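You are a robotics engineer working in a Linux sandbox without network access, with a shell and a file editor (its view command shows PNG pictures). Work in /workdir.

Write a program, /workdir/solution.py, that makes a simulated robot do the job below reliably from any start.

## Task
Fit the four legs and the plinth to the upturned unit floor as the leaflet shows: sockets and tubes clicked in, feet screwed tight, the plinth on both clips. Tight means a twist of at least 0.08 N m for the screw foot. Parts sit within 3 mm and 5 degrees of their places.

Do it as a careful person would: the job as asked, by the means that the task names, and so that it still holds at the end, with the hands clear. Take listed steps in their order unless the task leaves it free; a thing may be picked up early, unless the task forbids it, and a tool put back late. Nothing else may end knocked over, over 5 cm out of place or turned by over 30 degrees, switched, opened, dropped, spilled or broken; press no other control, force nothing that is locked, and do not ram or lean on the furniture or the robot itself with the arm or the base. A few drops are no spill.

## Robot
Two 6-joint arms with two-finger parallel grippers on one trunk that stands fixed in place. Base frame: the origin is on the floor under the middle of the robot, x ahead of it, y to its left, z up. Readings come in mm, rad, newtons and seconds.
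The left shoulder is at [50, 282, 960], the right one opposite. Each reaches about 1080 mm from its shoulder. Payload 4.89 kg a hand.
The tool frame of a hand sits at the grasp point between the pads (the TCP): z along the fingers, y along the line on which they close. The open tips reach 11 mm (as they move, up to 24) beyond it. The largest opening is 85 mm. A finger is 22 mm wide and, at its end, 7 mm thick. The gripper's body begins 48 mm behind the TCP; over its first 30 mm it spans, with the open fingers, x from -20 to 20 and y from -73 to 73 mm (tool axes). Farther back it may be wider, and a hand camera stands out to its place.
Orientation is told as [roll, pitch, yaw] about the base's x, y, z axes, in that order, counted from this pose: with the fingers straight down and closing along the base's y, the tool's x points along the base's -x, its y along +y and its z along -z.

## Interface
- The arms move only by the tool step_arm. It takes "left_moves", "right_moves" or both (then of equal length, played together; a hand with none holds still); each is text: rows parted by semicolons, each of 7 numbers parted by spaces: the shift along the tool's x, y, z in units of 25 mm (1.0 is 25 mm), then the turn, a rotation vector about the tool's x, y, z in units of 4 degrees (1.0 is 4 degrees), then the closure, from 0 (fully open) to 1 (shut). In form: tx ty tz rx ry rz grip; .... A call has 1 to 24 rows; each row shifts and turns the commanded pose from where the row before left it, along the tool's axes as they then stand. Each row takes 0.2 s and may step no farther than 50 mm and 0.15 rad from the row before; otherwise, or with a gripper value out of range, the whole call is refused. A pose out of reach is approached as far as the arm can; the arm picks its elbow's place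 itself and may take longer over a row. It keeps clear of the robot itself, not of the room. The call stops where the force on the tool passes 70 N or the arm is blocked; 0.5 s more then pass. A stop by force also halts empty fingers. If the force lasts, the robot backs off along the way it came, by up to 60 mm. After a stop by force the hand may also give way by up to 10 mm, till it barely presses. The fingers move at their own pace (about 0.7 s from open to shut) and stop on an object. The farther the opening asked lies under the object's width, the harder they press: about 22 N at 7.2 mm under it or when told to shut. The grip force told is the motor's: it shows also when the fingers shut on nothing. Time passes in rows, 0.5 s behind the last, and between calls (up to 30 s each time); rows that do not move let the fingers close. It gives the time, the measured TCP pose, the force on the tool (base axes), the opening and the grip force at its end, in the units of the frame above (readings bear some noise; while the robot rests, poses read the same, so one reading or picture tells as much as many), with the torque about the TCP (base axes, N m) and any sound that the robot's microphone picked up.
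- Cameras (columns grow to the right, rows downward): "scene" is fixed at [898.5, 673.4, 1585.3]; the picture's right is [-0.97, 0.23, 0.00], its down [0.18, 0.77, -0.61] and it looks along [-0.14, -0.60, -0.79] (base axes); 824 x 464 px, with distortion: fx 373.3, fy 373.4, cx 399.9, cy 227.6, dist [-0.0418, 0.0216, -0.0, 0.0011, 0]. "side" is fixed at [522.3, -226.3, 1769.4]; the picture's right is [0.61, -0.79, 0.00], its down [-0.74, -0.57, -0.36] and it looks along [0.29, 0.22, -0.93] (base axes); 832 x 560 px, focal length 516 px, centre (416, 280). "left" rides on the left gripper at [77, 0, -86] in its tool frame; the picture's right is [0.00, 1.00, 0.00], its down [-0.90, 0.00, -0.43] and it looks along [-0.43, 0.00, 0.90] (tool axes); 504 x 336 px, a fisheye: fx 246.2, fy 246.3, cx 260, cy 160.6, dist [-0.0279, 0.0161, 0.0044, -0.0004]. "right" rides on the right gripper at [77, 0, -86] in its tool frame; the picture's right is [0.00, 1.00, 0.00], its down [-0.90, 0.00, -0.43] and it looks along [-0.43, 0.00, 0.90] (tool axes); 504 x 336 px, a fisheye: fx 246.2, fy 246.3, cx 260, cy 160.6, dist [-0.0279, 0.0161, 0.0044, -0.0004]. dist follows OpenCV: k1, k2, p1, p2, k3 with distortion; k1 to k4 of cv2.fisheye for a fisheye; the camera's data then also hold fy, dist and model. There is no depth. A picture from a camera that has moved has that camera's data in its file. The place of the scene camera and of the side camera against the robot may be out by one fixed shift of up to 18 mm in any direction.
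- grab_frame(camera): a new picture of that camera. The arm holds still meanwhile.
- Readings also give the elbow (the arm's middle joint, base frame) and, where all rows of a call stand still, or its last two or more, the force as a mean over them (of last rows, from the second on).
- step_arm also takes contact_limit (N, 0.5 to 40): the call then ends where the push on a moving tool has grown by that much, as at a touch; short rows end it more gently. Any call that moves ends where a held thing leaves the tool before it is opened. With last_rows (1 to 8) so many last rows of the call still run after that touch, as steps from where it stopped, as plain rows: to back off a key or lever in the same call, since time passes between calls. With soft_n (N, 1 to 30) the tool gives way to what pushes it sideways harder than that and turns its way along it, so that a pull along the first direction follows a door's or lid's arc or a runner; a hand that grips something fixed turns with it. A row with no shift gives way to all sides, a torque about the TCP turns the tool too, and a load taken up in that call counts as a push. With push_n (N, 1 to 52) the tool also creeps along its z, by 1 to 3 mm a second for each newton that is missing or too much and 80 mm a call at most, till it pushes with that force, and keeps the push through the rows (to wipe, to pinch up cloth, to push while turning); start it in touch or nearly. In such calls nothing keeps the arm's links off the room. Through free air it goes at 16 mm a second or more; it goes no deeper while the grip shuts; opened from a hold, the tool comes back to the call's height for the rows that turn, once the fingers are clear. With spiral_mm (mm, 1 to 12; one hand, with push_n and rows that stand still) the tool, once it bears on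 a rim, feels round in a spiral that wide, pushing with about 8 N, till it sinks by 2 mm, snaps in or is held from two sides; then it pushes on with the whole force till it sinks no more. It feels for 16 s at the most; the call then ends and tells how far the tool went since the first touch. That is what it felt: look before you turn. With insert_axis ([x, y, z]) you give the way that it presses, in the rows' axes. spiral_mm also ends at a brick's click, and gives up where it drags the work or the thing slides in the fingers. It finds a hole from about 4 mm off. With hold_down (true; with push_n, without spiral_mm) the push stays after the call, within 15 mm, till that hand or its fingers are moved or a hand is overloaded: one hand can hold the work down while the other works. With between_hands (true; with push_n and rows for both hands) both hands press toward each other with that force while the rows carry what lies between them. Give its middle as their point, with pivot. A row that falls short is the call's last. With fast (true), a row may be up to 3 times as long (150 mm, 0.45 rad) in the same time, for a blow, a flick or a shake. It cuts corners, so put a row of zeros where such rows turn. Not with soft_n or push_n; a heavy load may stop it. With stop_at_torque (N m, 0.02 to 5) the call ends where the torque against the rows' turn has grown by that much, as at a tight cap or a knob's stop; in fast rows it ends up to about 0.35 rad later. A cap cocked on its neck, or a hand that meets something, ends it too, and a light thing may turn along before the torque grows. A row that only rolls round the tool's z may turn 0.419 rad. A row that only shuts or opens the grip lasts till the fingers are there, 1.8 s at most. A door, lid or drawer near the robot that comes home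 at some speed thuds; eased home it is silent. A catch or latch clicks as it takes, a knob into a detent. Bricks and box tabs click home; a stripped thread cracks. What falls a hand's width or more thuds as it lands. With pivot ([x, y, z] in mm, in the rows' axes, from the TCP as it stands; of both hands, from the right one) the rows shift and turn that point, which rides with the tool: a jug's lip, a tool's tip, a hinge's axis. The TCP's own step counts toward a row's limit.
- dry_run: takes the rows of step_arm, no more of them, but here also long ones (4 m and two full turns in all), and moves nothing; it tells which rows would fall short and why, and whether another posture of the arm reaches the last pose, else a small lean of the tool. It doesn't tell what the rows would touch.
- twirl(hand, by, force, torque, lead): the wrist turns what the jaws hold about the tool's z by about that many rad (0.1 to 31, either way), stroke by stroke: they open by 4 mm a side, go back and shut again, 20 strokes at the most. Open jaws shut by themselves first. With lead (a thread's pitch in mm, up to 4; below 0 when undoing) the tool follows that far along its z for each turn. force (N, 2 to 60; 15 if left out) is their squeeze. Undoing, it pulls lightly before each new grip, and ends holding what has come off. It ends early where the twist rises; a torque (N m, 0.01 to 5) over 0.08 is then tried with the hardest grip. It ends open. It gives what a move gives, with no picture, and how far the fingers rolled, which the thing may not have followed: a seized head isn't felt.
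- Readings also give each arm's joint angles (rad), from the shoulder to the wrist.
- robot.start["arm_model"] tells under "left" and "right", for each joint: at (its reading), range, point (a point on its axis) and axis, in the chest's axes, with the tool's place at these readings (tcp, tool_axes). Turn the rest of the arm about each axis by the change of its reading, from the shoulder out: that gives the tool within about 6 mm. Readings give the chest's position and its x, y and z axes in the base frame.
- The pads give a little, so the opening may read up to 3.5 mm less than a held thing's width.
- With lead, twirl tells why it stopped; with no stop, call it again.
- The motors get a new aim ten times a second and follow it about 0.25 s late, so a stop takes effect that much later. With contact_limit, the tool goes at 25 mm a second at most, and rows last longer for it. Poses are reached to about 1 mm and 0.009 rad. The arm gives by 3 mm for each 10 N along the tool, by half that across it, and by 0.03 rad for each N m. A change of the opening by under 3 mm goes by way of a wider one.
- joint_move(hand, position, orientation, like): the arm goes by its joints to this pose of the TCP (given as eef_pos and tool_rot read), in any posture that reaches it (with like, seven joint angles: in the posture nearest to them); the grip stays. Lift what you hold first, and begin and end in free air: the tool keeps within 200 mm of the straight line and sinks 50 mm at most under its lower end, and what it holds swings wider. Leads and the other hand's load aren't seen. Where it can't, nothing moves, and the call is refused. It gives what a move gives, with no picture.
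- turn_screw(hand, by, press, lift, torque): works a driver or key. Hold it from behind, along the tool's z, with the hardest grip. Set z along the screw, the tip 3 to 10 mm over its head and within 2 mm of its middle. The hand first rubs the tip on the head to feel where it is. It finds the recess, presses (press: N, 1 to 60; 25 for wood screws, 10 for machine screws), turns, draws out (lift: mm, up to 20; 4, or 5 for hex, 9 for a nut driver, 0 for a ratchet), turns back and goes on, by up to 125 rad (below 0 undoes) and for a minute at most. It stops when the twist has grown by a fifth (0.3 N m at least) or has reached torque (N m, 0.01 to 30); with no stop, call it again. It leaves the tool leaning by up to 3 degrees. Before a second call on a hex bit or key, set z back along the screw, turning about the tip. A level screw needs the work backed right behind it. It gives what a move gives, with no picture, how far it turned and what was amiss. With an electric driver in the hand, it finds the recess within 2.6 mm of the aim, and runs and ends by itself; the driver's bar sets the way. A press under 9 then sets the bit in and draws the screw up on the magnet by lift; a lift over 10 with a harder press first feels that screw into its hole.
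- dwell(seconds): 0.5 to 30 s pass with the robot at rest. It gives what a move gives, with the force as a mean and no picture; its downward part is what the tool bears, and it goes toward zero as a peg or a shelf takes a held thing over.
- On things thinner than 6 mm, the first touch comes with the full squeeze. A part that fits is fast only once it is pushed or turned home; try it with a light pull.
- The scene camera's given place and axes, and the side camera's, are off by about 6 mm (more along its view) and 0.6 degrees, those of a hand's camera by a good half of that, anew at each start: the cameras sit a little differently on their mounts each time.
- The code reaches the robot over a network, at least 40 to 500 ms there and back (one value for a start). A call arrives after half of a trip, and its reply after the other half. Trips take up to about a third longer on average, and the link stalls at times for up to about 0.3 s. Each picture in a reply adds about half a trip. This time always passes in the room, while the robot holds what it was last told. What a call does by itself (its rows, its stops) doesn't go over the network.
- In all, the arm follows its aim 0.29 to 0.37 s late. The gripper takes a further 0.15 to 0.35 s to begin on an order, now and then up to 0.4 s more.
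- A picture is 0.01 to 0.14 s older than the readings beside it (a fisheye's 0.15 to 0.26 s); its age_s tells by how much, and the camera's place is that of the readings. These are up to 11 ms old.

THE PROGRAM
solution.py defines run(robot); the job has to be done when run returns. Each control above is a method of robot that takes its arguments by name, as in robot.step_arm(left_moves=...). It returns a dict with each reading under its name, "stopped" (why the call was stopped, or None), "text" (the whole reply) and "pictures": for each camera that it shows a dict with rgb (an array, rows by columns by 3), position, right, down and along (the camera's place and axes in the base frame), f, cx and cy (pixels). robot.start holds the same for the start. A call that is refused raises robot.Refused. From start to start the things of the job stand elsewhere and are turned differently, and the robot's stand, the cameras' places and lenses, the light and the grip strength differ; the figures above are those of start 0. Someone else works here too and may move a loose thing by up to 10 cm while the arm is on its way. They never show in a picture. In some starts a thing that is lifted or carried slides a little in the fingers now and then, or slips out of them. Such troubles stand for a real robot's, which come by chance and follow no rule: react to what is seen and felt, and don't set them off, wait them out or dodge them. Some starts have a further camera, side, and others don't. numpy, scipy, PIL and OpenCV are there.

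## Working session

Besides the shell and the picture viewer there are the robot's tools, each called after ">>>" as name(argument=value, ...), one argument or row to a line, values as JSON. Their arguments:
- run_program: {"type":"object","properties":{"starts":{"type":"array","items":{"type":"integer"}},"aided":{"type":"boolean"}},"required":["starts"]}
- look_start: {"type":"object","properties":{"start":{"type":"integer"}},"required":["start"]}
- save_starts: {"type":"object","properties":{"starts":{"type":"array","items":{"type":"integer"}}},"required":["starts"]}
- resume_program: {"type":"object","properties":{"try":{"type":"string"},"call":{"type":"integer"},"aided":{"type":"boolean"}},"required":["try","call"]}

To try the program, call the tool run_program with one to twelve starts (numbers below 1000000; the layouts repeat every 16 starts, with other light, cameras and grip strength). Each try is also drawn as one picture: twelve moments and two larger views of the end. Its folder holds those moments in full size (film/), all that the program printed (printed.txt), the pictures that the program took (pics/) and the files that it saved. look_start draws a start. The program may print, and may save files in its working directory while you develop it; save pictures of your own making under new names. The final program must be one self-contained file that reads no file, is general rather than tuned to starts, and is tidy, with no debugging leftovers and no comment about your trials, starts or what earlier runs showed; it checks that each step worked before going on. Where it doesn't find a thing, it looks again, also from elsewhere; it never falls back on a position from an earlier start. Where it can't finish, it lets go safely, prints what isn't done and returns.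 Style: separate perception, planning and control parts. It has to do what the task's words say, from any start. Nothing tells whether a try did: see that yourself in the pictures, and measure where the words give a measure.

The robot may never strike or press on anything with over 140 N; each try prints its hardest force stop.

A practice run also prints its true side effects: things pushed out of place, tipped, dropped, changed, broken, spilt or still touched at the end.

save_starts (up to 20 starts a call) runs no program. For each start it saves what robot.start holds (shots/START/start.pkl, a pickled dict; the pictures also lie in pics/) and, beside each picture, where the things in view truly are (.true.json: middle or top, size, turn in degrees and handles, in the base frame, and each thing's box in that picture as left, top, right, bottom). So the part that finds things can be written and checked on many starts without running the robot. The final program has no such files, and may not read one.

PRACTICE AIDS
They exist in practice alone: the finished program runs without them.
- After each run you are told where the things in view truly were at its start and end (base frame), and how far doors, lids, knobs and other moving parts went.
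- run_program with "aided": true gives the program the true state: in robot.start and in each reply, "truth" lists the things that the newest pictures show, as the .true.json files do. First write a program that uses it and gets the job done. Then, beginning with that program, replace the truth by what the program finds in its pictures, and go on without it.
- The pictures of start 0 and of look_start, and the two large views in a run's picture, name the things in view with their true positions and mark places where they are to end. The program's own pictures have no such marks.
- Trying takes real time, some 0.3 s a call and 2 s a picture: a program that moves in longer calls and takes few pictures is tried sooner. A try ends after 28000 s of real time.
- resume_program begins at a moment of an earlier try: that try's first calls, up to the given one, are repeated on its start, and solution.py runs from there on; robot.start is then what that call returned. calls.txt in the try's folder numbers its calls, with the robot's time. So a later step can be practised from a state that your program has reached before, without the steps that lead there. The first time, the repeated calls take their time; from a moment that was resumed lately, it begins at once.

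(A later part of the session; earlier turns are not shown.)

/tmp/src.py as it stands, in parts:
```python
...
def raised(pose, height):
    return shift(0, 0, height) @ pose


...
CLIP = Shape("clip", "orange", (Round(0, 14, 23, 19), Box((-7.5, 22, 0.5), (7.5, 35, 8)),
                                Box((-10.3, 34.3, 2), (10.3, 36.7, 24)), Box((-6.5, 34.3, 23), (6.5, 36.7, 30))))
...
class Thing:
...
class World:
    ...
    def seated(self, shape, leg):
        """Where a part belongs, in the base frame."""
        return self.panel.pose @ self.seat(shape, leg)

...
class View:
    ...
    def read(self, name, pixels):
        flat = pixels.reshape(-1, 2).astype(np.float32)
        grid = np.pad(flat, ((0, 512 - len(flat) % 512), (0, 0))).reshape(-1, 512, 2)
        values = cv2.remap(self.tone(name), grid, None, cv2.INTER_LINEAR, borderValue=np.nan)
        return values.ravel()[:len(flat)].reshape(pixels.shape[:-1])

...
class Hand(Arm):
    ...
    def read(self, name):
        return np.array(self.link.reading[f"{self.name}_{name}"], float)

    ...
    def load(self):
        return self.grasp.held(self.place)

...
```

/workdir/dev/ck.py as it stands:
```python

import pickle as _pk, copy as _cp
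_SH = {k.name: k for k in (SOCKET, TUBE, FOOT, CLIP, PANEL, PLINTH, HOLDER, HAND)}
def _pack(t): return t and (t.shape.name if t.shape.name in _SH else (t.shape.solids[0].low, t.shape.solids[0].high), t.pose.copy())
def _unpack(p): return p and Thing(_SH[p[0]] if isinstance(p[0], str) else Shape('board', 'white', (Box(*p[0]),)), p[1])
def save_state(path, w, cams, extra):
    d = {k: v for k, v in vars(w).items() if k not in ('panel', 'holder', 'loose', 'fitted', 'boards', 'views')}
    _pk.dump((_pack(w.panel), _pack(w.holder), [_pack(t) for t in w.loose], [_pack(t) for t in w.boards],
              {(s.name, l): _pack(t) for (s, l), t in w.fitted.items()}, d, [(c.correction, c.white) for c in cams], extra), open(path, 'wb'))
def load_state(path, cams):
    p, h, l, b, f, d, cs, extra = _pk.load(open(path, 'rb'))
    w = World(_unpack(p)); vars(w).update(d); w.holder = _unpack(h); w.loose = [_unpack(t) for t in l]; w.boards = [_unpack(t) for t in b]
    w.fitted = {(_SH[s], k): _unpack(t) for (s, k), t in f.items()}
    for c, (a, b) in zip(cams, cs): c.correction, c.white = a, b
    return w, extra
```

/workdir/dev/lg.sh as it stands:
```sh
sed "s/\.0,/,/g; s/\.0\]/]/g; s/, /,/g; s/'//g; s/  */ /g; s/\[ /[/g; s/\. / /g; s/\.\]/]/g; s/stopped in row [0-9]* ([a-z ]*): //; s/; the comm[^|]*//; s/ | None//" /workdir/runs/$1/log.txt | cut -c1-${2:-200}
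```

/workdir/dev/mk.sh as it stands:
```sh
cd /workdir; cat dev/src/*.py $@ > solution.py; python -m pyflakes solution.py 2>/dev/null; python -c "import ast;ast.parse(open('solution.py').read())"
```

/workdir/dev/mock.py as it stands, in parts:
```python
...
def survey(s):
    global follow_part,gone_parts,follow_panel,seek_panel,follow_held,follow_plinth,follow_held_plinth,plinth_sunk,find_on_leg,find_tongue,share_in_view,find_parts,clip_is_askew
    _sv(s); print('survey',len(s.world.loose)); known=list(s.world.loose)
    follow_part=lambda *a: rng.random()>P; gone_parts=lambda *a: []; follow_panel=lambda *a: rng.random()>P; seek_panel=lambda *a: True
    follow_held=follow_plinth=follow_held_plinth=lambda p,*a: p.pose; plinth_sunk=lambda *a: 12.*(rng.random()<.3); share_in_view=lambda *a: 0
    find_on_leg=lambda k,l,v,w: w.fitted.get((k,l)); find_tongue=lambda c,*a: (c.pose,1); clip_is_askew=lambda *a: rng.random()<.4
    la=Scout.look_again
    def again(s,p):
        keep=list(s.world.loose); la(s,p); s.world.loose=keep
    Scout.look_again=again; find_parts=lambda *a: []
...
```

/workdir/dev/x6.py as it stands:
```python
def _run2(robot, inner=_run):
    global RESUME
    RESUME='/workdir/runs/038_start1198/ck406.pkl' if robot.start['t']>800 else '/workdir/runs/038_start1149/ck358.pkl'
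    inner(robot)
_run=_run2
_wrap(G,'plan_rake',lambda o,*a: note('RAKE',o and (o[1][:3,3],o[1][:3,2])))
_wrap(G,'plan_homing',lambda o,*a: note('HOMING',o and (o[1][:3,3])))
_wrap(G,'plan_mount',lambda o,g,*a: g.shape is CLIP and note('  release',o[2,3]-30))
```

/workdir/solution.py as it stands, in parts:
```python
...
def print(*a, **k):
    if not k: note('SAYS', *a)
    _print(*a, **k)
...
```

```bash
cd /workdir; python - <<'E'
s=open('dev/mock.py').read()
s=s.replace("find_on_leg=lambda k,l,v,w: w.fitted.get((k,l));","find_collar=lambda p,*a: raised(p,30*(rng.random()<.3)); find_on_leg=lambda k,l,v,w: w.fitted.get((k,l)) or (Thing(CLIP,raised(w.seated(CLIP,l),30*(rng.random()<.5))) if k is CLIP else None);").replace("global follow_part,","global find_collar,follow_part,")
open('dev/mock.py','w').write(s)
E
for s in 13 14; do timeout 250 python dev/mock.py $s 0.04 1 | tail -n 2; grep -c CRASH /tmp/mock/log.txt; grep "caught\|PICK clip" /tmp/mock/log.txt; done; bash dev/mk.sh dev/ck.py dev/hooks.py dev/x6.py
```

```text
Done: the four legs and the plinth are fitted.
sim 2067s cpu 50s 1078
0
[443 t763] PICK clip [ 846. -230.  737.] T2 right lean 32 cost 3.8 open 62.0
[464 t795] PICK clip [ 892. -149.  735.] T3 right lean -8 cost 4.2 open 62.0
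[484 t818] SAYS Setback: the clip has caught on the tube
[527 t925] PICK clip [816.  -3. 814.] T0 right lean 40 cost 1.9 open 62.0
Done: the four legs and the plinth are fitted.
sim 2433s cpu 63s 1254
0
[399 t672] PICK clip [ 828. -307.  736.] T3 right lean 8 cost 3.2 open 62.0
[420 t704] SAYS Setback: the clip has caught on the tube
[452 t780] PICK clip [ 805. -208.  736.] T3 right lean 8 cost 3.6 open 62.0
[542 t936] PICK clip [633. -59. 814.] T0 left lean 40 cost 2.0 open 62.0
```

>>> resume_program(
  try="runs/038_start1149",
  call=358,
  aided=false,
)

```text
start 1149: the program ran to its end; ended at 1881 s after 537 calls; force stops 0; side effects: none; picture: runs/039_start1149/film.png
truly, at the start (base frame, mm): unit floor panel middle [760.0, 100.0, 731.0], turned -90.0 degrees; plinth clip middle [887.0, -146.0, 735.0], turned 45.0 degrees; plinth clip middle [849.0, -238.0, 735.0], turned -160.0 degrees; sage plinth middle [760.0, -301.0, 796.0], turned -180.0 degrees; leg socket middle [618.0, 518.0, 741.0], turned -52.0 degrees; leg socket middle [645.0, 355.0, 747.0], turned -90.0 degrees; leg socket middle [975.0, 357.0, 741.0], turned 145.0 degrees; leg socket middle [725.0, 518.0, 741.0], turned -75.0 degrees; leg tube middle [585.0, 179.0, 783.0], turned 103.0 degrees; leg tube middle [830.0, 346.0, 782.0], turned 175.0 degrees; leg tube middle [793.0, 442.0, 782.0], turned 162.0 degrees; leg tube middle [893.0, 458.0, 782.0], turned -170.0 degrees; screw foot middle [636.0, -118.0, 741.0], turned -34.0 degrees; screw foot middle [666.0, -220.0, 741.0], turned -73.0 degrees; screw foot middle [788.0, -110.0, 741.0], turned -99.0 degrees; screw foot middle [750.0, -214.0, 741.0], turned -86.0 degrees
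truly, at the end (base frame, mm): unit floor panel middle [756.0, 87.0, 731.0], turned -92.0 degrees; plinth clip middle [837.0, 179.0, 785.0], turned -92.0 degrees; plinth clip middle [831.0, -10.0, 785.0], turned -92.0 degrees; sage plinth middle [869.0, 84.0, 810.0], turned -92.0 degrees; leg socket middle [831.0, 180.0, 749.0], turned 87.0 degrees; leg socket middle [825.0, -10.0, 749.0], turned 113.0 degrees; leg socket middle [681.0, -5.0, 749.0], turned 67.0 degrees; leg socket middle [687.0, 184.0, 749.0], turned -145.0 degrees; leg tube middle [831.0, 180.0, 808.0], turned -86.0 degrees; leg tube middle [687.0, 184.0, 808.0], turned 126.0 degrees; leg tube middle [825.0, -10.0, 808.0], turned 5.0 degrees; leg tube middle [681.0, -5.0, 808.0], turned 118.0 degrees; screw foot middle [831.0, 180.0, 869.0], turned 157.0 degrees; screw foot middle [825.0, -10.0, 869.0], turned 179.0 degrees; screw foot middle [687.0, 184.0, 869.0], turned -119.0 degrees; screw foot middle [681.0, -5.0, 869.0], turned -105.0 degrees
Setback: the clip has caught on the tube
Done: the four legs and the plinth are fitted.
```

>>> resume_program(
  try="runs/038_start1198",
  call=406,
  aided=false,
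)

```text
start 1198: the program ran to its end; ended at 2174 s after 632 calls; force stops 0; side effects: none; picture: runs/040_start1198/film.png
truly, at the start (base frame, mm): unit floor panel middle [725.0, 17.0, 731.0], turned -178.0 degrees; plinth clip middle [804.0, -202.0, 735.0], turned 8.0 degrees; plinth clip middle [827.0, -313.0, 735.0], turned 171.0 degrees; sage plinth middle [760.0, -401.0, 796.0], turned -180.0 degrees; leg socket middle [645.0, 345.0, 747.0], turned -90.0 degrees; leg socket middle [572.0, 225.0, 741.0], turned 112.0 degrees; leg socket middle [721.0, 411.0, 741.0], turned -171.0 degrees; leg socket middle [1084.0, 181.0, 741.0], turned 27.0 degrees; leg tube middle [809.0, 303.0, 782.0], turned 106.0 degrees; leg tube middle [974.0, 73.0, 782.0], turned 5.0 degrees; leg tube middle [966.0, 154.0, 782.0], turned -18.0 degrees; leg tube middle [816.0, 395.0, 782.0], turned -178.0 degrees; screw foot middle [605.0, -204.0, 741.0], turned 23.0 degrees; screw foot middle [629.0, -330.0, 741.0], turned 60.0 degrees; screw foot middle [725.0, -215.0, 741.0], turned -82.0 degrees; screw foot middle [731.0, -330.0, 741.0], turned -61.0 degrees
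truly, at the end (base frame, mm): unit floor panel middle [725.0, 17.0, 731.0], turned -177.0 degrees; plinth clip middle [823.0, -57.0, 785.0], turned -178.0 degrees; plinth clip middle [634.0, -65.0, 785.0], turned -177.0 degrees; sage plinth middle [730.0, -95.0, 810.0], turned -177.0 degrees; leg socket middle [823.0, -50.0, 749.0], turned 113.0 degrees; leg socket middle [633.0, -59.0, 749.0], turned -34.0 degrees; leg socket middle [816.0, 94.0, 749.0], turned 125.0 degrees; leg socket middle [627.0, 85.0, 749.0], turned 3.0 degrees; leg tube middle [823.0, -50.0, 808.0], turned -43.0 degrees; leg tube middle [634.0, -59.0, 808.0], turned -128.0 degrees; leg tube middle [627.0, 85.0, 808.0], turned -91.0 degrees; leg tube middle [817.0, 94.0, 808.0], turned 62.0 degrees; screw foot middle [823.0, -50.0, 869.0], turned -95.0 degrees; screw foot middle [817.0, 94.0, 869.0], turned 81.0 degrees; screw foot middle [634.0, -59.0, 869.0], turned 165.0 degrees; screw foot middle [627.0, 85.0, 869.0], turned -69.0 degrees
Done: the four legs and the plinth are fitted.
```

```bash
cd /workdir; bash dev/lg.sh 039_start1149 200 | grep -v "see True" | head -42; echo ======; bash dev/lg.sh 040_start1198 200 | grep -v "see True\|onleg" | head -50
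```

```text
[358 t0] STEP fit the clip of leg 2
[374 t751] panel True panel at [756 87 730] T0
[374 t751] onleg tube 0 (np.float64(0.85),tube at [832 180 807] T0)
[374 t751] onleg clip 0 (np.float64(0.69),clip at [824 178 784] T0)
[374 t751] onleg tube 1 (np.float64(0.67),tube at [825 -10 806] T0)
[374 t751] onleg clip 1 (np.float64(0.66),clip at [821 -4 816] T0)
[374 t751] onleg tube 2 (np.float64(0.86),tube at [687 184 806] T0)
[374 t751] onleg tube 3 (np.float64(0.9),tube at [681 -5 806] T0)
[374 t751] checked panel at [756 87 730] T0 s0 s1 s2 s3 t0 t1 t2 t3 c0
[397 t784] search [0,0,0,0,0] []
[397 t784] STEP fit the clip of leg 2
[397 t784] HOMING [95 72 31]
[397 t784] PICK clip [825 -10 816] T0 right lean -40 cost 2.4 open 62.0
[414 t814] SAYS Setback: the clip has caught on the tube
[431 t860] panel True panel at [756 87 730] T0
[431 t860] onleg tube 0 (np.float64(0.85),tube at [832 180 807] T0)
[431 t860] onleg clip 0 (np.float64(0.78),clip at [824 178 785] T0)
[431 t860] onleg tube 1 (np.float64(0.77),tube at [825 -10 806] T0)
[431 t860] onleg clip 1 (np.float64(0.77),clip at [821 -5 783] T0)
[431 t860] onleg tube 2 (np.float64(0.85),tube at [687 184 806] T0)
[431 t860] onleg tube 3 (np.float64(0.9),tube at [681 -5 807] T0)
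[431 t860] checked panel at [756 87 730] T0 s0 s1 s2 s3 t0 t1 t2 t3 c0 c1
[446 t899] again [819 -7 843] [0,0,0,0,0] []
[446 t899] STEP fit the foot of leg 1
[446 t899] PICK foot [635 -118 740] T0 left lean 0 cost 1.1 open 72.0
[463 t935] panel True panel at [756 87 730] T0
[463 t935] held foot at [832 180 913] T0 -> foot at [832 180 913] T0
[468 t942] STEP tighten the foot of leg 1
[514 t1042] turns left 0 90:3 90:1 90:3 90:3 90:1 90:2 90:-1 90:-1 90:-1 90:2 90:3 89:12 20:14 20:11 bear23
[521 t1058] onleg foot 0 (np.float64(0.92),foot at [831 180 867] T0)
[521 t1058] STEP fit the foot of leg 2
[521 t1058] PICK foot [666 -220 740] T0 right lean 8 cost 1.1 open 72.0
[539 t1091] panel True panel at [756 87 730] T0
[539 t1091] held foot at [825 -10 912] T0 -> foot at [825 -10 912] T0
[544 t1098] STEP tighten the foot of leg 2
[589 t1199] turns right 0 90:0 90:7 90:3 90:1 90:1 90:3 90:2 90:3 90:2 90:3 90:2 90:17 20:16 20:11 bear22
[595 t1213] onleg foot 1 (np.float64(0.87),foot at [824 -10 868] T0)
[595 t1213] STEP fit the foot of leg 3
[595 t1213] PICK foot [787 -110 740] T0 left lean 8 cost 1.1 open 72.0
[612 t1247] panel True panel at [756 87 730] T0
[612 t1247] held foot at [688 185 912] T0 -> foot at [688 185 912] T0
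[617 t1254] STEP tighten the foot of leg 3
======
[406 t0] STEP fit the tube of leg 4
[406 t0] RAKE (array([1070.42, 221.81, 769.36]),array([0.64, 0 ,-0.77]))
[426 t884] again [1037 222 736] [0,0,0,0,0] [tube at [978 222 737] T89]
[426 t884] STEP fit the tube of leg 4
[426 t884] RAKE (array([1032.07, 222.48, 750.83]),array([0.53, 0 ,-0.85]))
[448 t950] again [978 222 737] [0,1,0,0,0] []
[448 t950] STEP fit the tube of leg 4
[462 t990] panel True panel at [726 18 730] T0
[462 t990] checked panel at [726 18 730] T0 s0 s2 s1 s3 t0 t2 t1
[485 t1022] search [0,0,0,0,0] [tube at [927 223 737] T89]
[485 t1022] STEP fit the tube of leg 4
[485 t1022] PICK tube [927 223 737] T89 left lean -90 cost 2.3 open 53.0
[499 t1052] SETDOWN tube [979 300 739]
[502 t1057] held tube at [917 300 785] T90 -> tube at [917 300 785] T90
[504 t1062] ! the force on the tool changed by as much as was asked; the c 
[504 t1062] feel 2.0 True [1.56 0.5 1.88] [-0.1 -0.5 -1.1]
[519 t1098] again [979 300 739] [0,0,0,0,0] [tube at [918 301 738] T90]
[519 t1098] STEP fit the tube of leg 4
[519 t1098] PICK tube [918 301 738] T90 left lean -48 cost 4.4 open 53.0
[537 t1136] panel True panel at [726 18 730] T0
[537 t1136] held tube at [628 85 855] T0 -> tube at [628 85 855] T0
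[539 t1142] ! it sank and bears again,or is held from two sides| snap 
[539 t1142] press [634.3 85.6 838.5] [-0.1 0.9 0.3] 36.2
[540 t1143] ! the force on the tool changed by as much as was asked; the c 
[540 t1143] feel 4.0 True [-0.68 -0.81 0 ] [-1.6 -0.2 1.1]
[543 t1147] STEP fit the clip of leg 1
[543 t1147] PICK clip [806 -208 737] T2 right lean 40 cost 3.1 open 62.0
[556 t1172] release 1.0
[559 t1178] panel True panel at [726 18 730] T0
[559 t1178] held clip at [830 -46 906] T0 -> clip at [830 -46 906] T0
[564 t1188] STEP fit the clip of leg 2
[564 t1188] PICK clip [829 -306 736] T3 right lean 8 cost 3.3 open 62.0
[576 t1208] release 38.0
[579 t1215] panel True panel at [726 18 730] T0
[579 t1215] held clip at [639 -54 906] T0 -> clip at [639 -54 906] T0
[584 t1224] STEP fit the foot of leg 1
[584 t1224] PICK foot [606 -203 740] T0 right lean 8 cost 1.1 open 72.0
[600 t1251] panel True panel at [726 18 730] T0
[600 t1251] held foot at [824 -49 912] T0 -> foot at [824 -49 912] T0
[605 t1258] STEP tighten the foot of leg 1
[650 t1355] turns right 0 90:-1 90:2 90:-1 90:1 90:4 90:-1 90:0 90:5 90:2 90:0 90:4 89:13 20:11 20:11 bear24
[656 t1370] STEP fit the foot of leg 3
[656 t1370] PICK foot [629 -329 740] T0 right lean 16 cost 1.2 open 72.0
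[672 t1395] panel True panel at [726 18 730] T0
[672 t1395] held foot at [818 93 912] T0 -> foot at [818 93 912] T0
[677 t1402] STEP tighten the foot of leg 3
[726 t1512] turns left 0 90:0 90:5 90:3 90:2 90:2 90:2 90:3 90:-1 90:0 90:2 90:2 90:10 20:14 20:12 bear24
[732 t1526] STEP fit the foot of leg 2
[732 t1526] PICK foot [726 -214 740] T1 right lean 0 cost 1.0 open 72.0
[748 t1555] panel True panel at [726 18 730] T0
```

```bash
cd /workdir; python dev/shadow.py; bash dev/mk.sh; cat dev/src/*.py | cmp - solution.py && echo clean; python -c "import solution; print(solution.run)"; grep -n "open(\|pickle\|truth\|note(" solution.py; wc -l solution.py; cp solution.py /workdir/dev/final_a.py
```

```text
unused set() []
long lines []
clean
<function run at 0x7f69c4b98ea0>
2491 solution.py
```

>>> run_program(
  starts=[2004,2005,2006,2007,2008,2009,2010,2013,2014,2016,2017,2018],
  aided=false,
)

```text
start 2004: the program ran to its end; ended at 1687 s after 854 calls; force stops 0; side effects: none; picture: runs/041_start2004/film.png
truly, at the start (base frame, mm): unit floor panel middle [817.0, 153.0, 731.0], turned -89.0 degrees; plinth clip middle [885.0, -57.0, 735.0], turned -98.0 degrees; plinth clip middle [837.0, -164.0, 735.0], turned 133.0 degrees; sage plinth middle [810.0, -251.0, 796.0], turned -180.0 degrees; leg socket middle [841.0, 503.0, 741.0], turned -92.0 degrees; leg socket middle [632.0, 352.0, 741.0], turned -100.0 degrees; leg socket middle [894.0, 369.0, 741.0], turned -103.0 degrees; leg socket middle [1028.0, 393.0, 741.0], turned 86.0 degrees; leg tube middle [1005.0, 199.0, 782.0], turned 11.0 degrees; leg tube middle [1029.0, 497.0, 782.0], turned 37.0 degrees; leg tube middle [756.0, 584.0, 782.0], turned 113.0 degrees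; leg tube middle [830.0, 576.0, 782.0], turned 166.0 degrees; screw foot middle [616.0, 177.0, 741.0], turned -140.0 degrees; screw foot middle [637.0, -163.0, 741.0], turned -166.0 degrees; screw foot middle [761.0, -56.0, 741.0], turned -163.0 degrees; screw foot middle [633.0, -52.0, 741.0], turned -180.0 degrees
truly, at the end (base frame, mm): unit floor panel middle [794.0, 168.0, 731.0], turned -108.0 degrees; plinth clip middle [839.0, 53.0, 785.0], turned -108.0 degrees; plinth clip middle [897.0, 234.0, 785.0], turned -108.0 degrees; sage plinth middle [900.0, 132.0, 810.0], turned -108.0 degrees; leg socket middle [754.0, 280.0, 749.0], turned 161.0 degrees; leg socket middle [891.0, 236.0, 749.0], turned -10.0 degrees; leg socket middle [833.0, 55.0, 749.0], turned 90.0 degrees; leg socket middle [696.0, 99.0, 749.0], turned 16.0 degrees; leg tube middle [754.0, 280.0, 808.0], turned -41.0 degrees; leg tube middle [696.0, 99.0, 808.0], turned -29.0 degrees; leg tube middle [833.0, 55.0, 808.0], turned -61.0 degrees; leg tube middle [891.0, 236.0, 808.0], turned -108.0 degrees; screw foot middle [833.0, 55.0, 869.0], turned 88.0 degrees; screw foot middle [696.0, 99.0, 869.0], turned 175.0 degrees; screw foot middle [754.0, 280.0, 869.0], turned -175.0 degrees; screw foot middle [891.0, 236.0, 869.0], turned -41.0 degrees
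Setback: things round the clip are no longer as they were
Setback: the clip has caught on the tube
Done: the four legs and the plinth are fitted.

start 2005: the program ran to its end; ended at 1475 s after 777 calls; force stops 0; side effects: none; picture: runs/041_start2005/film.png
truly, at the start (base frame, mm): unit floor panel middle [760.0, 0.0, 731.0], turned -90.0 degrees; plinth clip middle [605.0, -315.0, 735.0], turned -167.0 degrees; plinth clip middle [904.0, -338.0, 735.0], turned -91.0 degrees; sage plinth middle [760.0, -401.0, 796.0], turned -180.0 degrees; leg socket middle [996.0, 174.0, 741.0], turned 87.0 degrees; leg socket middle [725.0, 406.0, 741.0], turned -122.0 degrees; leg socket middle [986.0, 346.0, 741.0], turned -176.0 degrees; leg socket middle [899.0, 301.0, 741.0], turned -95.0 degrees; leg tube middle [572.0, 210.0, 782.0], turned 113.0 degrees; leg tube middle [830.0, 214.0, 782.0], turned 19.0 degrees; leg tube middle [1044.0, 428.0, 782.0], turned -91.0 degrees; leg tube middle [838.0, 403.0, 782.0], turned 81.0 degrees; screw foot middle [602.0, -201.0, 741.0], turned -100.0 degrees; screw foot middle [720.0, -296.0, 741.0], turned 155.0 degrees; screw foot middle [705.0, -204.0, 741.0], turned 174.0 degrees; screw foot middle [872.0, -254.0, 741.0], turned -127.0 degrees
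truly, at the end (base frame, mm): unit floor panel middle [760.0, 0.0, 731.0], turned -90.0 degrees; plinth clip middle [838.0, 95.0, 785.0], turned -90.0 degrees; plinth clip middle [839.0, -95.0, 785.0], turned -90.0 degrees; sage plinth middle [872.0, 0.0, 810.0], turned -90.0 degrees; leg socket middle [688.0, -96.0, 749.0], turned -81.0 degrees; leg socket middle [688.0, 94.0, 749.0], turned 110.0 degrees; leg socket middle [832.0, -95.0, 749.0], turned 22.0 degrees; leg socket middle [832.0, 95.0, 749.0], turned 16.0 degrees; leg tube middle [832.0, 95.0, 808.0], turned -128.0 degrees; leg tube middle [688.0, 94.0, 808.0], turned -30.0 degrees; leg tube middle [688.0, -96.0, 808.0], turned 88.0 degrees; leg tube middle [832.0, -95.0, 808.0], turned -78.0 degrees; screw foot middle [832.0, 95.0, 869.0], turned 58.0 degrees; screw foot middle [832.0, -95.0, 869.0], turned 42.0 degrees; screw foot middle [688.0, 94.0, 869.0], turned 158.0 degrees; screw foot middle [688.0, -96.0, 869.0], turned 97.0 degrees
Setback: the clip did not go down to its place
Done: the four legs and the plinth are fitted.

start 2006: the program ran to its end; ended at 1756 s after 883 calls; force stops 0; side effects: ul clip0 on the floor; picture: runs/041_start2006/film.png
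truly, at the start (base frame, mm): unit floor panel middle [810.0, 0.0, 731.0], turned -90.0 degrees; plinth clip middle [927.0, -207.0, 735.0], turned -118.0 degrees; plinth clip middle [917.0, -335.0, 735.0], turned 87.0 degrees; sage plinth middle [810.0, -401.0, 796.0], turned -180.0 degrees; leg socket middle [625.0, 358.0, 741.0], turned -21.0 degrees; leg socket middle [695.0, 255.0, 747.0], turned -90.0 degrees; leg socket middle [910.0, 297.0, 741.0], turned 141.0 degrees; leg socket middle [919.0, 406.0, 741.0], turned -28.0 degrees; leg tube middle [619.0, 191.0, 782.0], turned -12.0 degrees; leg tube middle [722.0, 429.0, 782.0], turned -104.0 degrees; leg tube middle [771.0, 190.0, 782.0], turned 60.0 degrees; leg tube middle [996.0, 320.0, 782.0], turned 95.0 degrees; screw foot middle [705.0, -215.0, 741.0], turned -90.0 degrees; screw foot middle [646.0, -318.0, 741.0], turned -117.0 degrees; screw foot middle [821.0, -236.0, 741.0], turned -154.0 degrees; screw foot middle [769.0, -322.0, 741.0], turned 98.0 degrees
truly, at the end (base frame, mm): unit floor panel middle [796.0, -3.0, 731.0], turned -94.0 degrees; plinth clip middle [461.0, -357.0, 15.0], turned -64.0 degrees; plinth clip middle [870.0, 81.0, 785.0], turned 142.0 degrees; sage plinth middle [810.0, -401.0, 796.0], turned 180.0 degrees; leg socket middle [717.0, -93.0, 749.0], turned -102.0 degrees; leg socket middle [875.0, 86.0, 749.0], turned -103.0 degrees; leg socket middle [861.0, -103.0, 749.0], turned 122.0 degrees; leg socket middle [731.0, 97.0, 749.0], turned -70.0 degrees; leg tube middle [875.0, 86.0, 808.0], turned -15.0 degrees; leg tube middle [861.0, -103.0, 808.0], turned -130.0 degrees; leg tube middle [731.0, 97.0, 808.0], turned 54.0 degrees; leg tube middle [717.0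, -93.0, 808.0], turned 65.0 degrees; screw foot middle [705.0, -215.0, 741.0], turned -90.0 degrees; screw foot middle [647.0, -318.0, 741.0], turned -117.0 degrees; screw foot middle [821.0, -236.0, 741.0], turned -154.0 degrees; screw foot middle [769.0, -322.0, 741.0], turned 98.0 degrees
Setback: the part slipped out of the fingers
Setback: a move was stopped: stopped in row 2 (right hand): the arm was blocked (forearm on something outside); the commanded pose is now the measured one
Setback: the clip did not go down to its place
Setback: the clip did not go down to its place
Setback: the clip did not go down to its place
Setback: heard a thud
Not done: fit the clip of leg 2; fit the foot of leg 1; tighten the foot of leg 1; fit the foot of leg 2; tighten the foot of leg 2; fit the foot of leg 3; tighten the foot of leg 3; fit the foot of leg 4; tighten the foot of leg 4; turn the clip of leg 1 outward; turn the clip of leg 2 outward; hang the plinth on its clips; check the finished work

start 2007: the program ran to its end; ended at 1359 s after 725 calls; force stops 0; side effects: none; picture: runs/041_start2007/film.png
truly, at the start (base frame, mm): unit floor panel middle [760.0, 0.0, 731.0], turned -90.0 degrees; plinth clip middle [877.0, -236.0, 735.0], turned 179.0 degrees; plinth clip middle [851.0, -323.0, 735.0], turned -88.0 degrees; sage plinth middle [760.0, -401.0, 796.0], turned -180.0 degrees; leg socket middle [573.0, 406.0, 741.0], turned 154.0 degrees; leg socket middle [588.0, 206.0, 742.0], turned 37.0 degrees; leg socket middle [754.0, 405.0, 741.0], turned 0.0 degrees; leg socket middle [794.0, 283.0, 741.0], turned -61.0 degrees; leg tube middle [910.0, 196.0, 782.0], turned 79.0 degrees; leg tube middle [844.0, 424.0, 782.0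], turned -97.0 degrees; leg tube middle [870.0, 333.0, 782.0], turned 88.0 degrees; leg tube middle [954.0, 344.0, 782.0], turned -175.0 degrees; screw foot middle [626.0, -196.0, 741.0], turned -103.0 degrees; screw foot middle [664.0, -285.0, 741.0], turned -3.0 degrees; screw foot middle [793.0, -213.0, 741.0], turned -136.0 degrees; screw foot middle [765.0, -318.0, 741.0], turned -97.0 degrees
truly, at the end (base frame, mm): unit floor panel middle [759.0, 0.0, 731.0], turned -90.0 degrees; plinth clip middle [837.0, -95.0, 785.0], turned -90.0 degrees; plinth clip middle [838.0, 95.0, 785.0], turned -90.0 degrees; sage plinth middle [872.0, 0.0, 810.0], turned -90.0 degrees; leg socket middle [832.0, 95.0, 749.0], turned -43.0 degrees; leg socket middle [831.0, -95.0, 749.0], turned -109.0 degrees; leg socket middle [687.0, -94.0, 749.0], turned -86.0 degrees; leg socket middle [688.0, 96.0, 749.0], turned -114.0 degrees; leg tube middle [688.0, 96.0, 808.0], turned 32.0 degrees; leg tube middle [832.0, 95.0, 808.0], turned 68.0 degrees; leg tube middle [831.0, -95.0, 808.0], turned -64.0 degrees; leg tube middle [687.0, -94.0, 808.0], turned 108.0 degrees; screw foot middle [832.0, 95.0, 869.0], turned 108.0 degrees; screw foot middle [831.0, -95.0, 869.0], turned -106.0 degrees; screw foot middle [687.0, -94.0, 869.0], turned -169.0 degrees; screw foot middle [688.0, 96.0, 869.0], turned -107.0 degrees
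Done: the four legs and the plinth are fitted.

start 2008: the program ran to its end; ended at 1552 s after 748 calls; force stops 0; side effects: none; picture: runs/041_start2008/film.png
truly, at the start (base frame, mm): unit floor panel middle [818.0, -28.0, 731.0], turned -84.0 degrees; plinth clip middle [911.0, -281.0, 735.0], turned -129.0 degrees; plinth clip middle [927.0, -365.0, 735.0], turned -82.0 degrees; sage plinth middle [810.0, -451.0, 796.0], turned -180.0 degrees; leg socket middle [655.0, 363.0, 741.0], turned -78.0 degrees; leg socket middle [695.0, 205.0, 747.0], turned -90.0 degrees; leg socket middle [785.0, 390.0, 741.0], turned 117.0 degrees; leg socket middle [1031.0, 164.0, 741.0], turned -149.0 degrees; leg tube middle [613.0, -11.0, 782.0], turned -102.0 degrees; leg tube middle [868.0, 179.0, 782.0], turned 23.0 degrees; leg tube middle [887.0, 310.0, 782.0], turned 171.0 degrees; leg tube middle [1085.0, 256.0, 782.0], turned -70.0 degrees; screw foot middle [799.0, -263.0, 741.0], turned 92.0 degrees; screw foot middle [719.0, -317.0, 741.0], turned 12.0 degrees; screw foot middle [616.0, -253.0, 741.0], turned -118.0 degrees; screw foot middle [820.0, -343.0, 741.0], turned -99.0 degrees
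truly, at the end (base frame, mm): unit floor panel middle [796.0, -26.0, 731.0], turned -91.0 degrees; plinth clip middle [875.0, 69.0, 785.0], turned -90.0 degrees; plinth clip middle [874.0, -121.0, 785.0], turned -90.0 degrees; sage plinth middle [909.0, -25.0, 810.0], turned -91.0 degrees; leg socket middle [869.0, 69.0, 749.0], turned -124.0 degrees; leg socket middle [867.0, -121.0, 749.0], turned 110.0 degrees; leg socket middle [723.0, -120.0, 749.0], turned 42.0 degrees; leg socket middle [725.0, 70.0, 749.0], turned 180.0 degrees; leg tube middle [867.0, -121.0, 808.0], turned 115.0 degrees; leg tube middle [723.0, -120.0, 808.0], turned -37.0 degrees; leg tube middle [869.0, 69.0, 808.0], turned 135.0 degrees; leg tube middle [725.0, 70.0, 808.0], turned -121.0 degrees; screw foot middle [723.0, -120.0, 869.0], turned 68.0 degrees; screw foot middle [869.0, 69.0, 869.0], turned 17.0 degrees; screw foot middle [867.0, -121.0, 869.0], turned 123.0 degrees; screw foot middle [725.0, 70.0, 869.0], turned -110.0 degrees
Done: the four legs and the plinth are fitted.

start 2009: the program ran to its end; ended at 2715 s after 1325 calls; force stops 0; side effects: none; picture: runs/041_start2009/film.png
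truly, at the start (base frame, mm): unit floor panel middle [645.0, -73.0, 731.0], turned -5.0 degrees; plinth clip middle [855.0, 23.0, 735.0], turned 3.0 degrees; plinth clip middle [992.0, -92.0, 735.0], turned -79.0 degrees; sage plinth middle [1051.0, -90.0, 796.0], turned -90.0 degrees; leg socket middle [310.0, -15.0, 741.0], turned 177.0 degrees; leg socket middle [404.0, -263.0, 741.0], turned 11.0 degrees; leg socket middle [334.0, 90.0, 741.0], turned 177.0 degrees; leg socket middle [429.0, 85.0, 741.0], turned 0.0 degrees; leg tube middle [420.0, -36.0, 782.0], turned -10.0 degrees; leg tube middle [269.0, 173.0, 782.0], turned 19.0 degrees; leg tube middle [218.0, -232.0, 782.0], turned 15.0 degrees; leg tube middle [411.0, 155.0, 782.0], turned 25.0 degrees; screw foot middle [870.0, -228.0, 741.0], turned 121.0 degrees; screw foot middle [970.0, -206.0, 741.0], turned -52.0 degrees; screw foot middle [854.0, -142.0, 741.0], turned -5.0 degrees; screw foot middle [867.0, -61.0, 741.0], turned -14.0 degrees
truly, at the end (base frame, mm): unit floor panel middle [643.0, -73.0, 731.0], turned -5.0 degrees; plinth clip middle [744.0, -2.0, 785.0], turned -6.0 degrees; plinth clip middle [555.0, 13.0, 785.0], turned -3.0 degrees; sage plinth middle [1129.0, -92.0, 747.0], turned -87.0 degrees; leg socket middle [732.0, -153.0, 749.0], turned 20.0 degrees; leg socket middle [543.0, -138.0, 749.0], turned 61.0 degrees; leg socket middle [744.0, -9.0, 749.0], turned 60.0 degrees; leg socket middle [554.0, 6.0, 749.0], turned 80.0 degrees; leg tube middle [543.0, -138.0, 808.0], turned -64.0 degrees; leg tube middle [744.0, -9.0, 808.0], turned -102.0 degrees; leg tube middle [732.0, -153.0, 808.0], turned -123.0 degrees; leg tube middle [554.0, 6.0, 808.0],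 turned 102.0 degrees; screw foot middle [744.0, -9.0, 869.0], turned 0.0 degrees; screw foot middle [543.0, -138.0, 869.0], turned -80.0 degrees; screw foot middle [732.0, -153.0, 869.0], turned -132.0 degrees; screw foot middle [554.0, 6.0, 869.0], turned 85.0 degrees
Setback: the plinth is no longer between the fingers
Setback: the part slipped out of the fingers
Not done: hang the plinth on its clips; check the finished work

start 2010: the program ran to its end; ended at 1856 s after 808 calls; force stops 0; side effects: none; picture: runs/041_start2010/film.png
truly, at the start (base frame, mm): unit floor panel middle [810.0, 50.0, 731.0], turned -90.0 degrees; plinth clip middle [635.0, -185.0, 735.0], turned 55.0 degrees; plinth clip middle [877.0, -256.0, 735.0], turned -60.0 degrees; sage plinth middle [810.0, -351.0, 796.0], turned -180.0 degrees; leg socket middle [641.0, 391.0, 741.0], turned 83.0 degrees; leg socket middle [640.0, 278.0, 741.0], turned -37.0 degrees; leg socket middle [810.0, 247.0, 741.0], turned -31.0 degrees; leg socket middle [998.0, 240.0, 741.0], turned -74.0 degrees; leg tube middle [751.0, 486.0, 782.0], turned 10.0 degrees; leg tube middle [892.0, 286.0, 782.0], turned -62.0 degrees; leg tube middle [1038.0, 158.0, 782.0], turned -7.0 degrees; leg tube middle [962.0, 452.0, 782.0], turned 48.0 degrees; screw foot middle [629.0, -62.0, 741.0], turned 93.0 degrees; screw foot middle [712.0, -279.0, 741.0], turned -121.0 degrees; screw foot middle [738.0, -169.0, 741.0], turned 133.0 degrees; screw foot middle [898.0, -165.0, 741.0], turned -92.0 degrees
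truly, at the end (base frame, mm): unit floor panel middle [812.0, 38.0, 731.0], turned -95.0 degrees; plinth clip middle [899.0, 126.0, 785.0], turned -94.0 degrees; plinth clip middle [881.0, -63.0, 785.0], turned -95.0 degrees; sage plinth middle [924.0, 30.0, 810.0], turned -95.0 degrees; leg socket middle [893.0, 126.0, 749.0], turned -174.0 degrees; leg socket middle [875.0, -63.0, 749.0], turned -58.0 degrees; leg socket middle [731.0, -50.0, 749.0], turned -91.0 degrees; leg socket middle [749.0, 140.0, 749.0], turned -132.0 degrees; leg tube middle [893.0, 126.0, 808.0], turned 175.0 degrees; leg tube middle [875.0, -63.0, 808.0], turned 147.0 degrees; leg tube middle [731.0, -50.0, 808.0], turned -58.0 degrees; leg tube middle [749.0, 140.0, 808.0], turned -13.0 degrees; screw foot middle [893.0, 126.0, 869.0], turned -55.0 degrees; screw foot middle [749.0, 140.0, 869.0], turned -69.0 degrees; screw foot middle [875.0, -63.0, 869.0], turned 8.0 degrees; screw foot middle [731.0, -50.0, 869.0], turned -122.0 degrees
Done: the four legs and the plinth are fitted.

start 2013: the program ran to its end; ended at 1776 s after 827 calls; force stops 0; side effects: none; picture: runs/041_start2013/film.png
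truly, at the start (base frame, mm): unit floor panel middle [760.0, 100.0, 731.0], turned -90.0 degrees; plinth clip middle [887.0, -146.0, 735.0], turned 45.0 degrees; plinth clip middle [849.0, -238.0, 735.0], turned -160.0 degrees; sage plinth middle [760.0, -301.0, 796.0], turned -180.0 degrees; leg socket middle [618.0, 518.0, 741.0], turned -52.0 degrees; leg socket middle [645.0, 355.0, 747.0], turned -90.0 degrees; leg socket middle [975.0, 357.0, 741.0], turned 145.0 degrees; leg socket middle [725.0, 518.0, 741.0], turned -75.0 degrees; leg tube middle [585.0, 179.0, 783.0], turned 103.0 degrees; leg tube middle [830.0, 346.0, 782.0], turned 175.0 degrees; leg tube middle [793.0, 442.0, 782.0], turned 162.0 degrees; leg tube middle [893.0, 458.0, 782.0], turned -170.0 degrees; screw foot middle [636.0, -118.0, 741.0], turned -34.0 degrees; screw foot middle [666.0, -220.0, 741.0], turned -73.0 degrees; screw foot middle [788.0, -110.0, 741.0], turned -99.0 degrees; screw foot middle [750.0, -214.0, 741.0], turned -86.0 degrees
truly, at the end (base frame, mm): unit floor panel middle [756.0, 86.0, 731.0], turned -92.0 degrees; plinth clip middle [830.0, -12.0, 785.0], turned -92.0 degrees; plinth clip middle [838.0, 178.0, 785.0], turned -92.0 degrees; sage plinth middle [868.0, 83.0, 810.0], turned -92.0 degrees; leg socket middle [831.0, 178.0, 749.0], turned -94.0 degrees; leg socket middle [824.0, -12.0, 749.0], turned 106.0 degrees; leg socket middle [680.0, -6.0, 749.0], turned 66.0 degrees; leg socket middle [688.0, 184.0, 749.0], turned -156.0 degrees; leg tube middle [831.0, 178.0, 808.0], turned 90.0 degrees; leg tube middle [688.0, 184.0, 808.0], turned 121.0 degrees; leg tube middle [824.0, -12.0, 808.0], turned -1.0 degrees; leg tube middle [680.0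, -6.0, 808.0], turned 119.0 degrees; screw foot middle [831.0, 178.0, 869.0], turned -29.0 degrees; screw foot middle [824.0, -12.0, 869.0], turned 172.0 degrees; screw foot middle [680.0, -6.0, 869.0], turned -131.0 degrees; screw foot middle [688.0, 184.0, 869.0], turned -90.0 degrees
Setback: things round the foot are no longer as they were
Done: the four legs and the plinth are fitted.

start 2014: the program ran to its end; ended at 1606 s after 837 calls; force stops 0; side effects: none; picture: runs/041_start2014/film.png
truly, at the start (base frame, mm): unit floor panel middle [725.0, 17.0, 731.0], turned -178.0 degrees; plinth clip middle [804.0, -202.0, 735.0], turned 8.0 degrees; plinth clip middle [827.0, -313.0, 735.0], turned 171.0 degrees; sage plinth middle [760.0, -401.0, 796.0], turned -180.0 degrees; leg socket middle [645.0, 345.0, 747.0], turned -90.0 degrees; leg socket middle [572.0, 225.0, 741.0], turned 112.0 degrees; leg socket middle [721.0, 411.0, 741.0], turned -171.0 degrees; leg socket middle [1084.0, 181.0, 741.0], turned 27.0 degrees; leg tube middle [809.0, 303.0, 782.0], turned 106.0 degrees; leg tube middle [974.0, 73.0, 782.0], turned 5.0 degrees; leg tube middle [966.0, 154.0, 782.0], turned -18.0 degrees; leg tube middle [816.0, 395.0, 782.0], turned -178.0 degrees; screw foot middle [605.0, -204.0, 741.0], turned 23.0 degrees; screw foot middle [629.0, -330.0, 741.0], turned 60.0 degrees; screw foot middle [725.0, -215.0, 741.0], turned -82.0 degrees; screw foot middle [731.0, -330.0, 741.0], turned -61.0 degrees
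truly, at the end (base frame, mm): unit floor panel middle [724.0, 17.0, 731.0], turned -177.0 degrees; plinth clip middle [823.0, -57.0, 785.0], turned -177.0 degrees; plinth clip middle [633.0, -65.0, 785.0], turned -178.0 degrees; sage plinth middle [730.0, -95.0, 810.0], turned -178.0 degrees; leg socket middle [822.0, -50.0, 749.0], turned 113.0 degrees; leg socket middle [633.0, -59.0, 749.0], turned -25.0 degrees; leg socket middle [816.0, 93.0, 749.0], turned 122.0 degrees; leg socket middle [626.0, 85.0, 749.0], turned -14.0 degrees; leg tube middle [816.0, 93.0, 808.0], turned 58.0 degrees; leg tube middle [626.0, 85.0, 808.0], turned -34.0 degrees; leg tube middle [633.0, -59.0, 808.0], turned -156.0 degrees; leg tube middle [822.0, -50.0, 808.0], turned 22.0 degrees; screw foot middle [816.0, 93.0, 869.0], turned 8.0 degrees; screw foot middle [822.0, -50.0, 869.0], turned -45.0 degrees; screw foot middle [633.0, -59.0, 869.0], turned 178.0 degrees; screw foot middle [626.0, 85.0, 869.0], turned -61.0 degrees
Done: the four legs and the plinth are fitted.

start 2016: the program ran to its end; ended at 1634 s after 762 calls; force stops 0; side effects: none; picture: runs/041_start2016/film.png
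truly, at the start (base frame, mm): unit floor panel middle [835.0, 85.0, 731.0], turned -97.0 degrees; plinth clip middle [927.0, -158.0, 735.0], turned -134.0 degrees; plinth clip middle [919.0, -269.0, 735.0], turned 164.0 degrees; sage plinth middle [810.0, -351.0, 796.0], turned -180.0 degrees; leg socket middle [745.0, 458.0, 741.0], turned 5.0 degrees; leg socket middle [893.0, 445.0, 741.0], turned -141.0 degrees; leg socket middle [634.0, 196.0, 741.0], turned 84.0 degrees; leg socket middle [785.0, 305.0, 747.0], turned -90.0 degrees; leg tube middle [916.0, 292.0, 782.0], turned 166.0 degrees; leg tube middle [914.0, 364.0, 782.0], turned 7.0 degrees; leg tube middle [618.0, 313.0, 782.0], turned 9.0 degrees; leg tube middle [979.0, 444.0, 782.0], turned -141.0 degrees; screw foot middle [665.0, -151.0, 741.0], turned 100.0 degrees; screw foot middle [679.0, -273.0, 741.0], turned -56.0 degrees; screw foot middle [753.0, -150.0, 741.0], turned -27.0 degrees; screw foot middle [799.0, -270.0, 741.0], turned 62.0 degrees
truly, at the end (base frame, mm): unit floor panel middle [814.0, 73.0, 731.0], turned -105.0 degrees; plinth clip middle [915.0, 143.0, 785.0], turned -105.0 degrees; plinth clip middle [864.0, -40.0, 785.0], turned -105.0 degrees; sage plinth middle [922.0, 42.0, 810.0], turned -105.0 degrees; leg socket middle [719.0, 0.0, 749.0], turned -97.0 degrees; leg socket middle [770.0, 183.0, 749.0], turned 156.0 degrees; leg socket middle [908.0, 145.0, 749.0], turned 68.0 degrees; leg socket middle [858.0, -38.0, 749.0], turned -111.0 degrees; leg tube middle [719.0, 0.0, 808.0], turned 104.0 degrees; leg tube middle [770.0, 183.0, 808.0], turned -47.0 degrees; leg tube middle [908.0, 145.0, 808.0], turned -14.0 degrees; leg tube middle [858.0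, -38.0, 808.0], turned -171.0 degrees; screw foot middle [908.0, 145.0, 869.0], turned 110.0 degrees; screw foot middle [858.0, -38.0, 869.0], turned 13.0 degrees; screw foot middle [770.0, 183.0, 869.0], turned -44.0 degrees; screw foot middle [719.0, 0.0, 869.0], turned 44.0 degrees
Done: the four legs and the plinth are fitted.

start 2017: the program ran to its end; ended at 1608 s after 851 calls; force stops 0; side effects: none; picture: runs/041_start2017/film.png
truly, at the start (base frame, mm): unit floor panel middle [710.0, 0.0, 731.0], turned -90.0 degrees; plinth clip middle [787.0, -220.0, 735.0], turned 97.0 degrees; plinth clip middle [824.0, -318.0, 735.0], turned -77.0 degrees; sage plinth middle [710.0, -401.0, 796.0], turned -180.0 degrees; leg socket middle [575.0, 467.0, 741.0], turned 62.0 degrees; leg socket middle [588.0, 191.0, 742.0], turned -80.0 degrees; leg socket middle [685.0, 345.0, 747.0], turned -90.0 degrees; leg socket middle [595.0, 345.0, 747.0], turned 103.0 degrees; leg tube middle [910.0, 163.0, 782.0], turned 146.0 degrees; leg tube middle [883.0, 286.0, 782.0], turned -169.0 degrees; leg tube middle [797.0, 406.0, 782.0], turned -43.0 degrees; leg tube middle [947.0, 350.0, 782.0], turned 115.0 degrees; screw foot middle [572.0, -221.0, 741.0], turned 37.0 degrees; screw foot middle [584.0, -316.0, 741.0], turned -138.0 degrees; screw foot middle [701.0, -217.0, 741.0], turned -114.0 degrees; screw foot middle [673.0, -311.0, 741.0], turned -104.0 degrees
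truly, at the end (base frame, mm): unit floor panel middle [710.0, 0.0, 731.0], turned -90.0 degrees; plinth clip middle [788.0, 96.0, 785.0], turned -90.0 degrees; plinth clip middle [789.0, -94.0, 785.0], turned -90.0 degrees; sage plinth middle [822.0, 0.0, 810.0], turned -90.0 degrees; leg socket middle [781.0, 96.0, 749.0], turned 150.0 degrees; leg socket middle [638.0, -95.0, 749.0], turned -84.0 degrees; leg socket middle [637.0, 95.0, 749.0], turned 126.0 degrees; leg socket middle [782.0, -94.0, 749.0], turned -56.0 degrees; leg tube middle [637.0, 95.0, 808.0], turned 104.0 degrees; leg tube middle [782.0, -94.0, 808.0], turned 37.0 degrees; leg tube middle [781.0, 96.0, 808.0], turned 59.0 degrees; leg tube middle [638.0, -95.0, 808.0], turned -80.0 degrees; screw foot middle [781.0, 96.0, 869.0], turned -169.0 degrees; screw foot middle [782.0, -94.0, 869.0], turned 111.0 degrees; screw foot middle [638.0, -95.0, 869.0], turned -144.0 degrees; screw foot middle [637.0, 95.0, 869.0], turned -108.0 degrees
Setback: the panel is not where it was
Setback: the part slipped out of the fingers
Done: the four legs and the plinth are fitted.

start 2018: the program ran to its end; ended at 1646 s after 815 calls; force stops 0; side effects: none; picture: runs/041_start2018/film.png
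truly, at the start (base frame, mm): unit floor panel middle [823.0, 24.0, 731.0], turned -90.0 degrees; plinth clip middle [859.0, -189.0, 735.0], turned 107.0 degrees; plinth clip middle [958.0, -287.0, 735.0], turned 92.0 degrees; sage plinth middle [810.0, -351.0, 796.0], turned -180.0 degrees; leg socket middle [692.0, 463.0, 741.0], turned 105.0 degrees; leg socket middle [634.0, 323.0, 741.0], turned 45.0 degrees; leg socket middle [784.0, 453.0, 742.0], turned 1.0 degrees; leg socket middle [840.0, 249.0, 741.0], turned 93.0 degrees; leg tube middle [1101.0, 232.0, 782.0], turned -128.0 degrees; leg tube middle [629.0, 182.0, 782.0], turned -91.0 degrees; leg tube middle [971.0, 370.0, 782.0], turned 150.0 degrees; leg tube middle [1084.0, 420.0, 782.0], turned 137.0 degrees; screw foot middle [630.0, 32.0, 741.0], turned 4.0 degrees; screw foot middle [692.0, -275.0, 741.0], turned -53.0 degrees; screw foot middle [718.0, -184.0, 741.0], turned 69.0 degrees; screw foot middle [792.0, -290.0, 741.0], turned -86.0 degrees
truly, at the end (base frame, mm): unit floor panel middle [802.0, 21.0, 731.0], turned -96.0 degrees; plinth clip middle [890.0, 107.0, 785.0], turned -96.0 degrees; plinth clip middle [870.0, -82.0, 785.0], turned -96.0 degrees; sage plinth middle [914.0, 9.0, 810.0], turned -96.0 degrees; leg socket middle [864.0, -81.0, 749.0], turned 157.0 degrees; leg socket middle [741.0, 123.0, 749.0], turned -151.0 degrees; leg socket middle [884.0, 108.0, 749.0], turned -37.0 degrees; leg socket middle [721.0, -66.0, 749.0], turned 27.0 degrees; leg tube middle [741.0, 123.0, 808.0], turned 59.0 degrees; leg tube middle [864.0, -81.0, 808.0], turned 45.0 degrees; leg tube middle [884.0, 108.0, 808.0], turned 133.0 degrees; leg tube middle [721.0, -66.0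, 808.0], turned 71.0 degrees; screw foot middle [884.0, 108.0, 869.0], turned 13.0 degrees; screw foot middle [864.0, -81.0, 869.0], turned 127.0 degrees; screw foot middle [721.0, -66.0, 869.0], turned 41.0 degrees; screw foot middle [741.0, 123.0, 869.0], turned 166.0 degrees
Setback: things round the clip are no longer as they were
Setback: things round the clip are no longer as they were
Done: the four legs and the plinth are fitted.
```

```bash
cd /workdir; cat > dev/q9.py <<'E'
import glob,os,json,cv2,numpy as np,sys
def pics(d):
    calls=[l.split() for l in open(f'runs/{d}/calls.txt') if 'grab_frame' in l]
    F=sorted([f for f in glob.glob(f'runs/{d}/pics/*.png') if int(os.path.basename(f).split('_')[0])>0],key=lambda f:int(os.path.basename(f).split('_')[0]))
    return [(int(c[0]),float(c[1]),f) for c,f in zip(calls[len(calls)-len(F):],F)]
def tool(f):
    p=json.load(open(f[:-4]+'.json')); R=np.column_stack([p[k] for k in ('right','down','along')]); C=np.array([[0,-0.903,-0.4296],[1,0,0],[0,-0.4296,0.903]]); T=R@C.T
    return (np.array(p['position'])-T@(77,0,-86)).round().astype(int).tolist(),T[:,2].round(2).tolist()
if __name__=='__main__':
  for d,a,b in (('041_start2006',255,480),('041_start2009',660,830)):
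    print(d)
    for c,t,f in pics(d):
        q=tool(f)
        if a<=c<=b and q[0][2]<985: print(c,t,f[-9:-4],*q)
E
python dev/q9.py
```

```text
041_start2006
257 462.3 _left [716, -91, 907] [0.2, -0.19, -0.96]
262 476.7 right [919, -205, 894] [0.33, -0.18, -0.93]
265 480.1 right [918, -204, 783] [0.34, -0.18, -0.92]
270 486.2 right [919, -203, 747] [0.33, -0.18, -0.93]
308 576.8 right [920, -336, 894] [0.36, -0.22, -0.91]
311 580.3 right [920, -336, 783] [0.36, -0.22, -0.91]
315 585.2 right [921, -335, 747] [0.36, -0.22, -0.91]
321 595.4 right [872, 85, 918] [0.38, 0.12, -0.92]
327 611.3 right [873, 85, 865] [0.39, 0.11, -0.91]
330 616.1 right [895, -205, 894] [0.79, -0.13, -0.6]
333 619.6 right [896, -206, 806] [0.79, -0.11, -0.6]
372 719.9 right [897, -206, 894] [0.71, -0.14, -0.69]
375 723.3 right [897, -207, 805] [0.71, -0.14, -0.69]
379 728.6 right [897, -206, 760] [0.71, -0.14, -0.69]
385 744.4 right [862, -110, 915] [-0.05, 0.74, -0.67]
417 826.0 right [861, -111, 916] [-0.04, 0.74, -0.67]
449 907.5 right [861, -110, 915] [-0.04, 0.74, -0.67]
478 982.5 right [620, -202, 791] [0.71, -0.19, -0.67]
041_start2009
662 1359.8 right [730, -40, 932] [-0.51, 0.13, -0.85]
665 1367.9 right [707, -34, 935] [0.41, -0.0, -0.91]
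667 1373.4 right [684, -5, 934] [-0.17, -0.62, -0.77]
689 1416.0 right [711, 6, 935] [-0.51, 0.13, -0.85]
692 1423.7 right [735, 28, 935] [0.39, 0.11, -0.91]
694 1429.8 right [709, 16, 935] [-0.2, -0.35, -0.91]
713 1467.2 right [711, 5, 933] [-0.52, 0.13, -0.85]
716 1474.8 right [742, 31, 936] [0.39, 0.11, -0.91]
718 1481.0 right [711, 13, 933] [-0.2, -0.35, -0.91]
721 1487.9 right [1045, -95, 908] [0.5, 0.4, -0.77]
725 1493.7 right [1045, -95, 862] [0.5, 0.41, -0.77]
797 1647.2 _left [550, 46, 937] [0.39, 0.11, -0.91]
799 1651.5 _left [546, 66, 933] [0.26, -0.46, -0.85]
801 1655.6 _left [558, 48, 936] [-0.29, -0.29, -0.91]
805 1669.8 right [712, 2, 933] [-0.51, 0.14, -0.85]
807 1675.5 right [745, 27, 935] [0.29, 0.29, -0.91]
810 1683.4 right [707, 15, 938] [-0.2, -0.35, -0.91]
```

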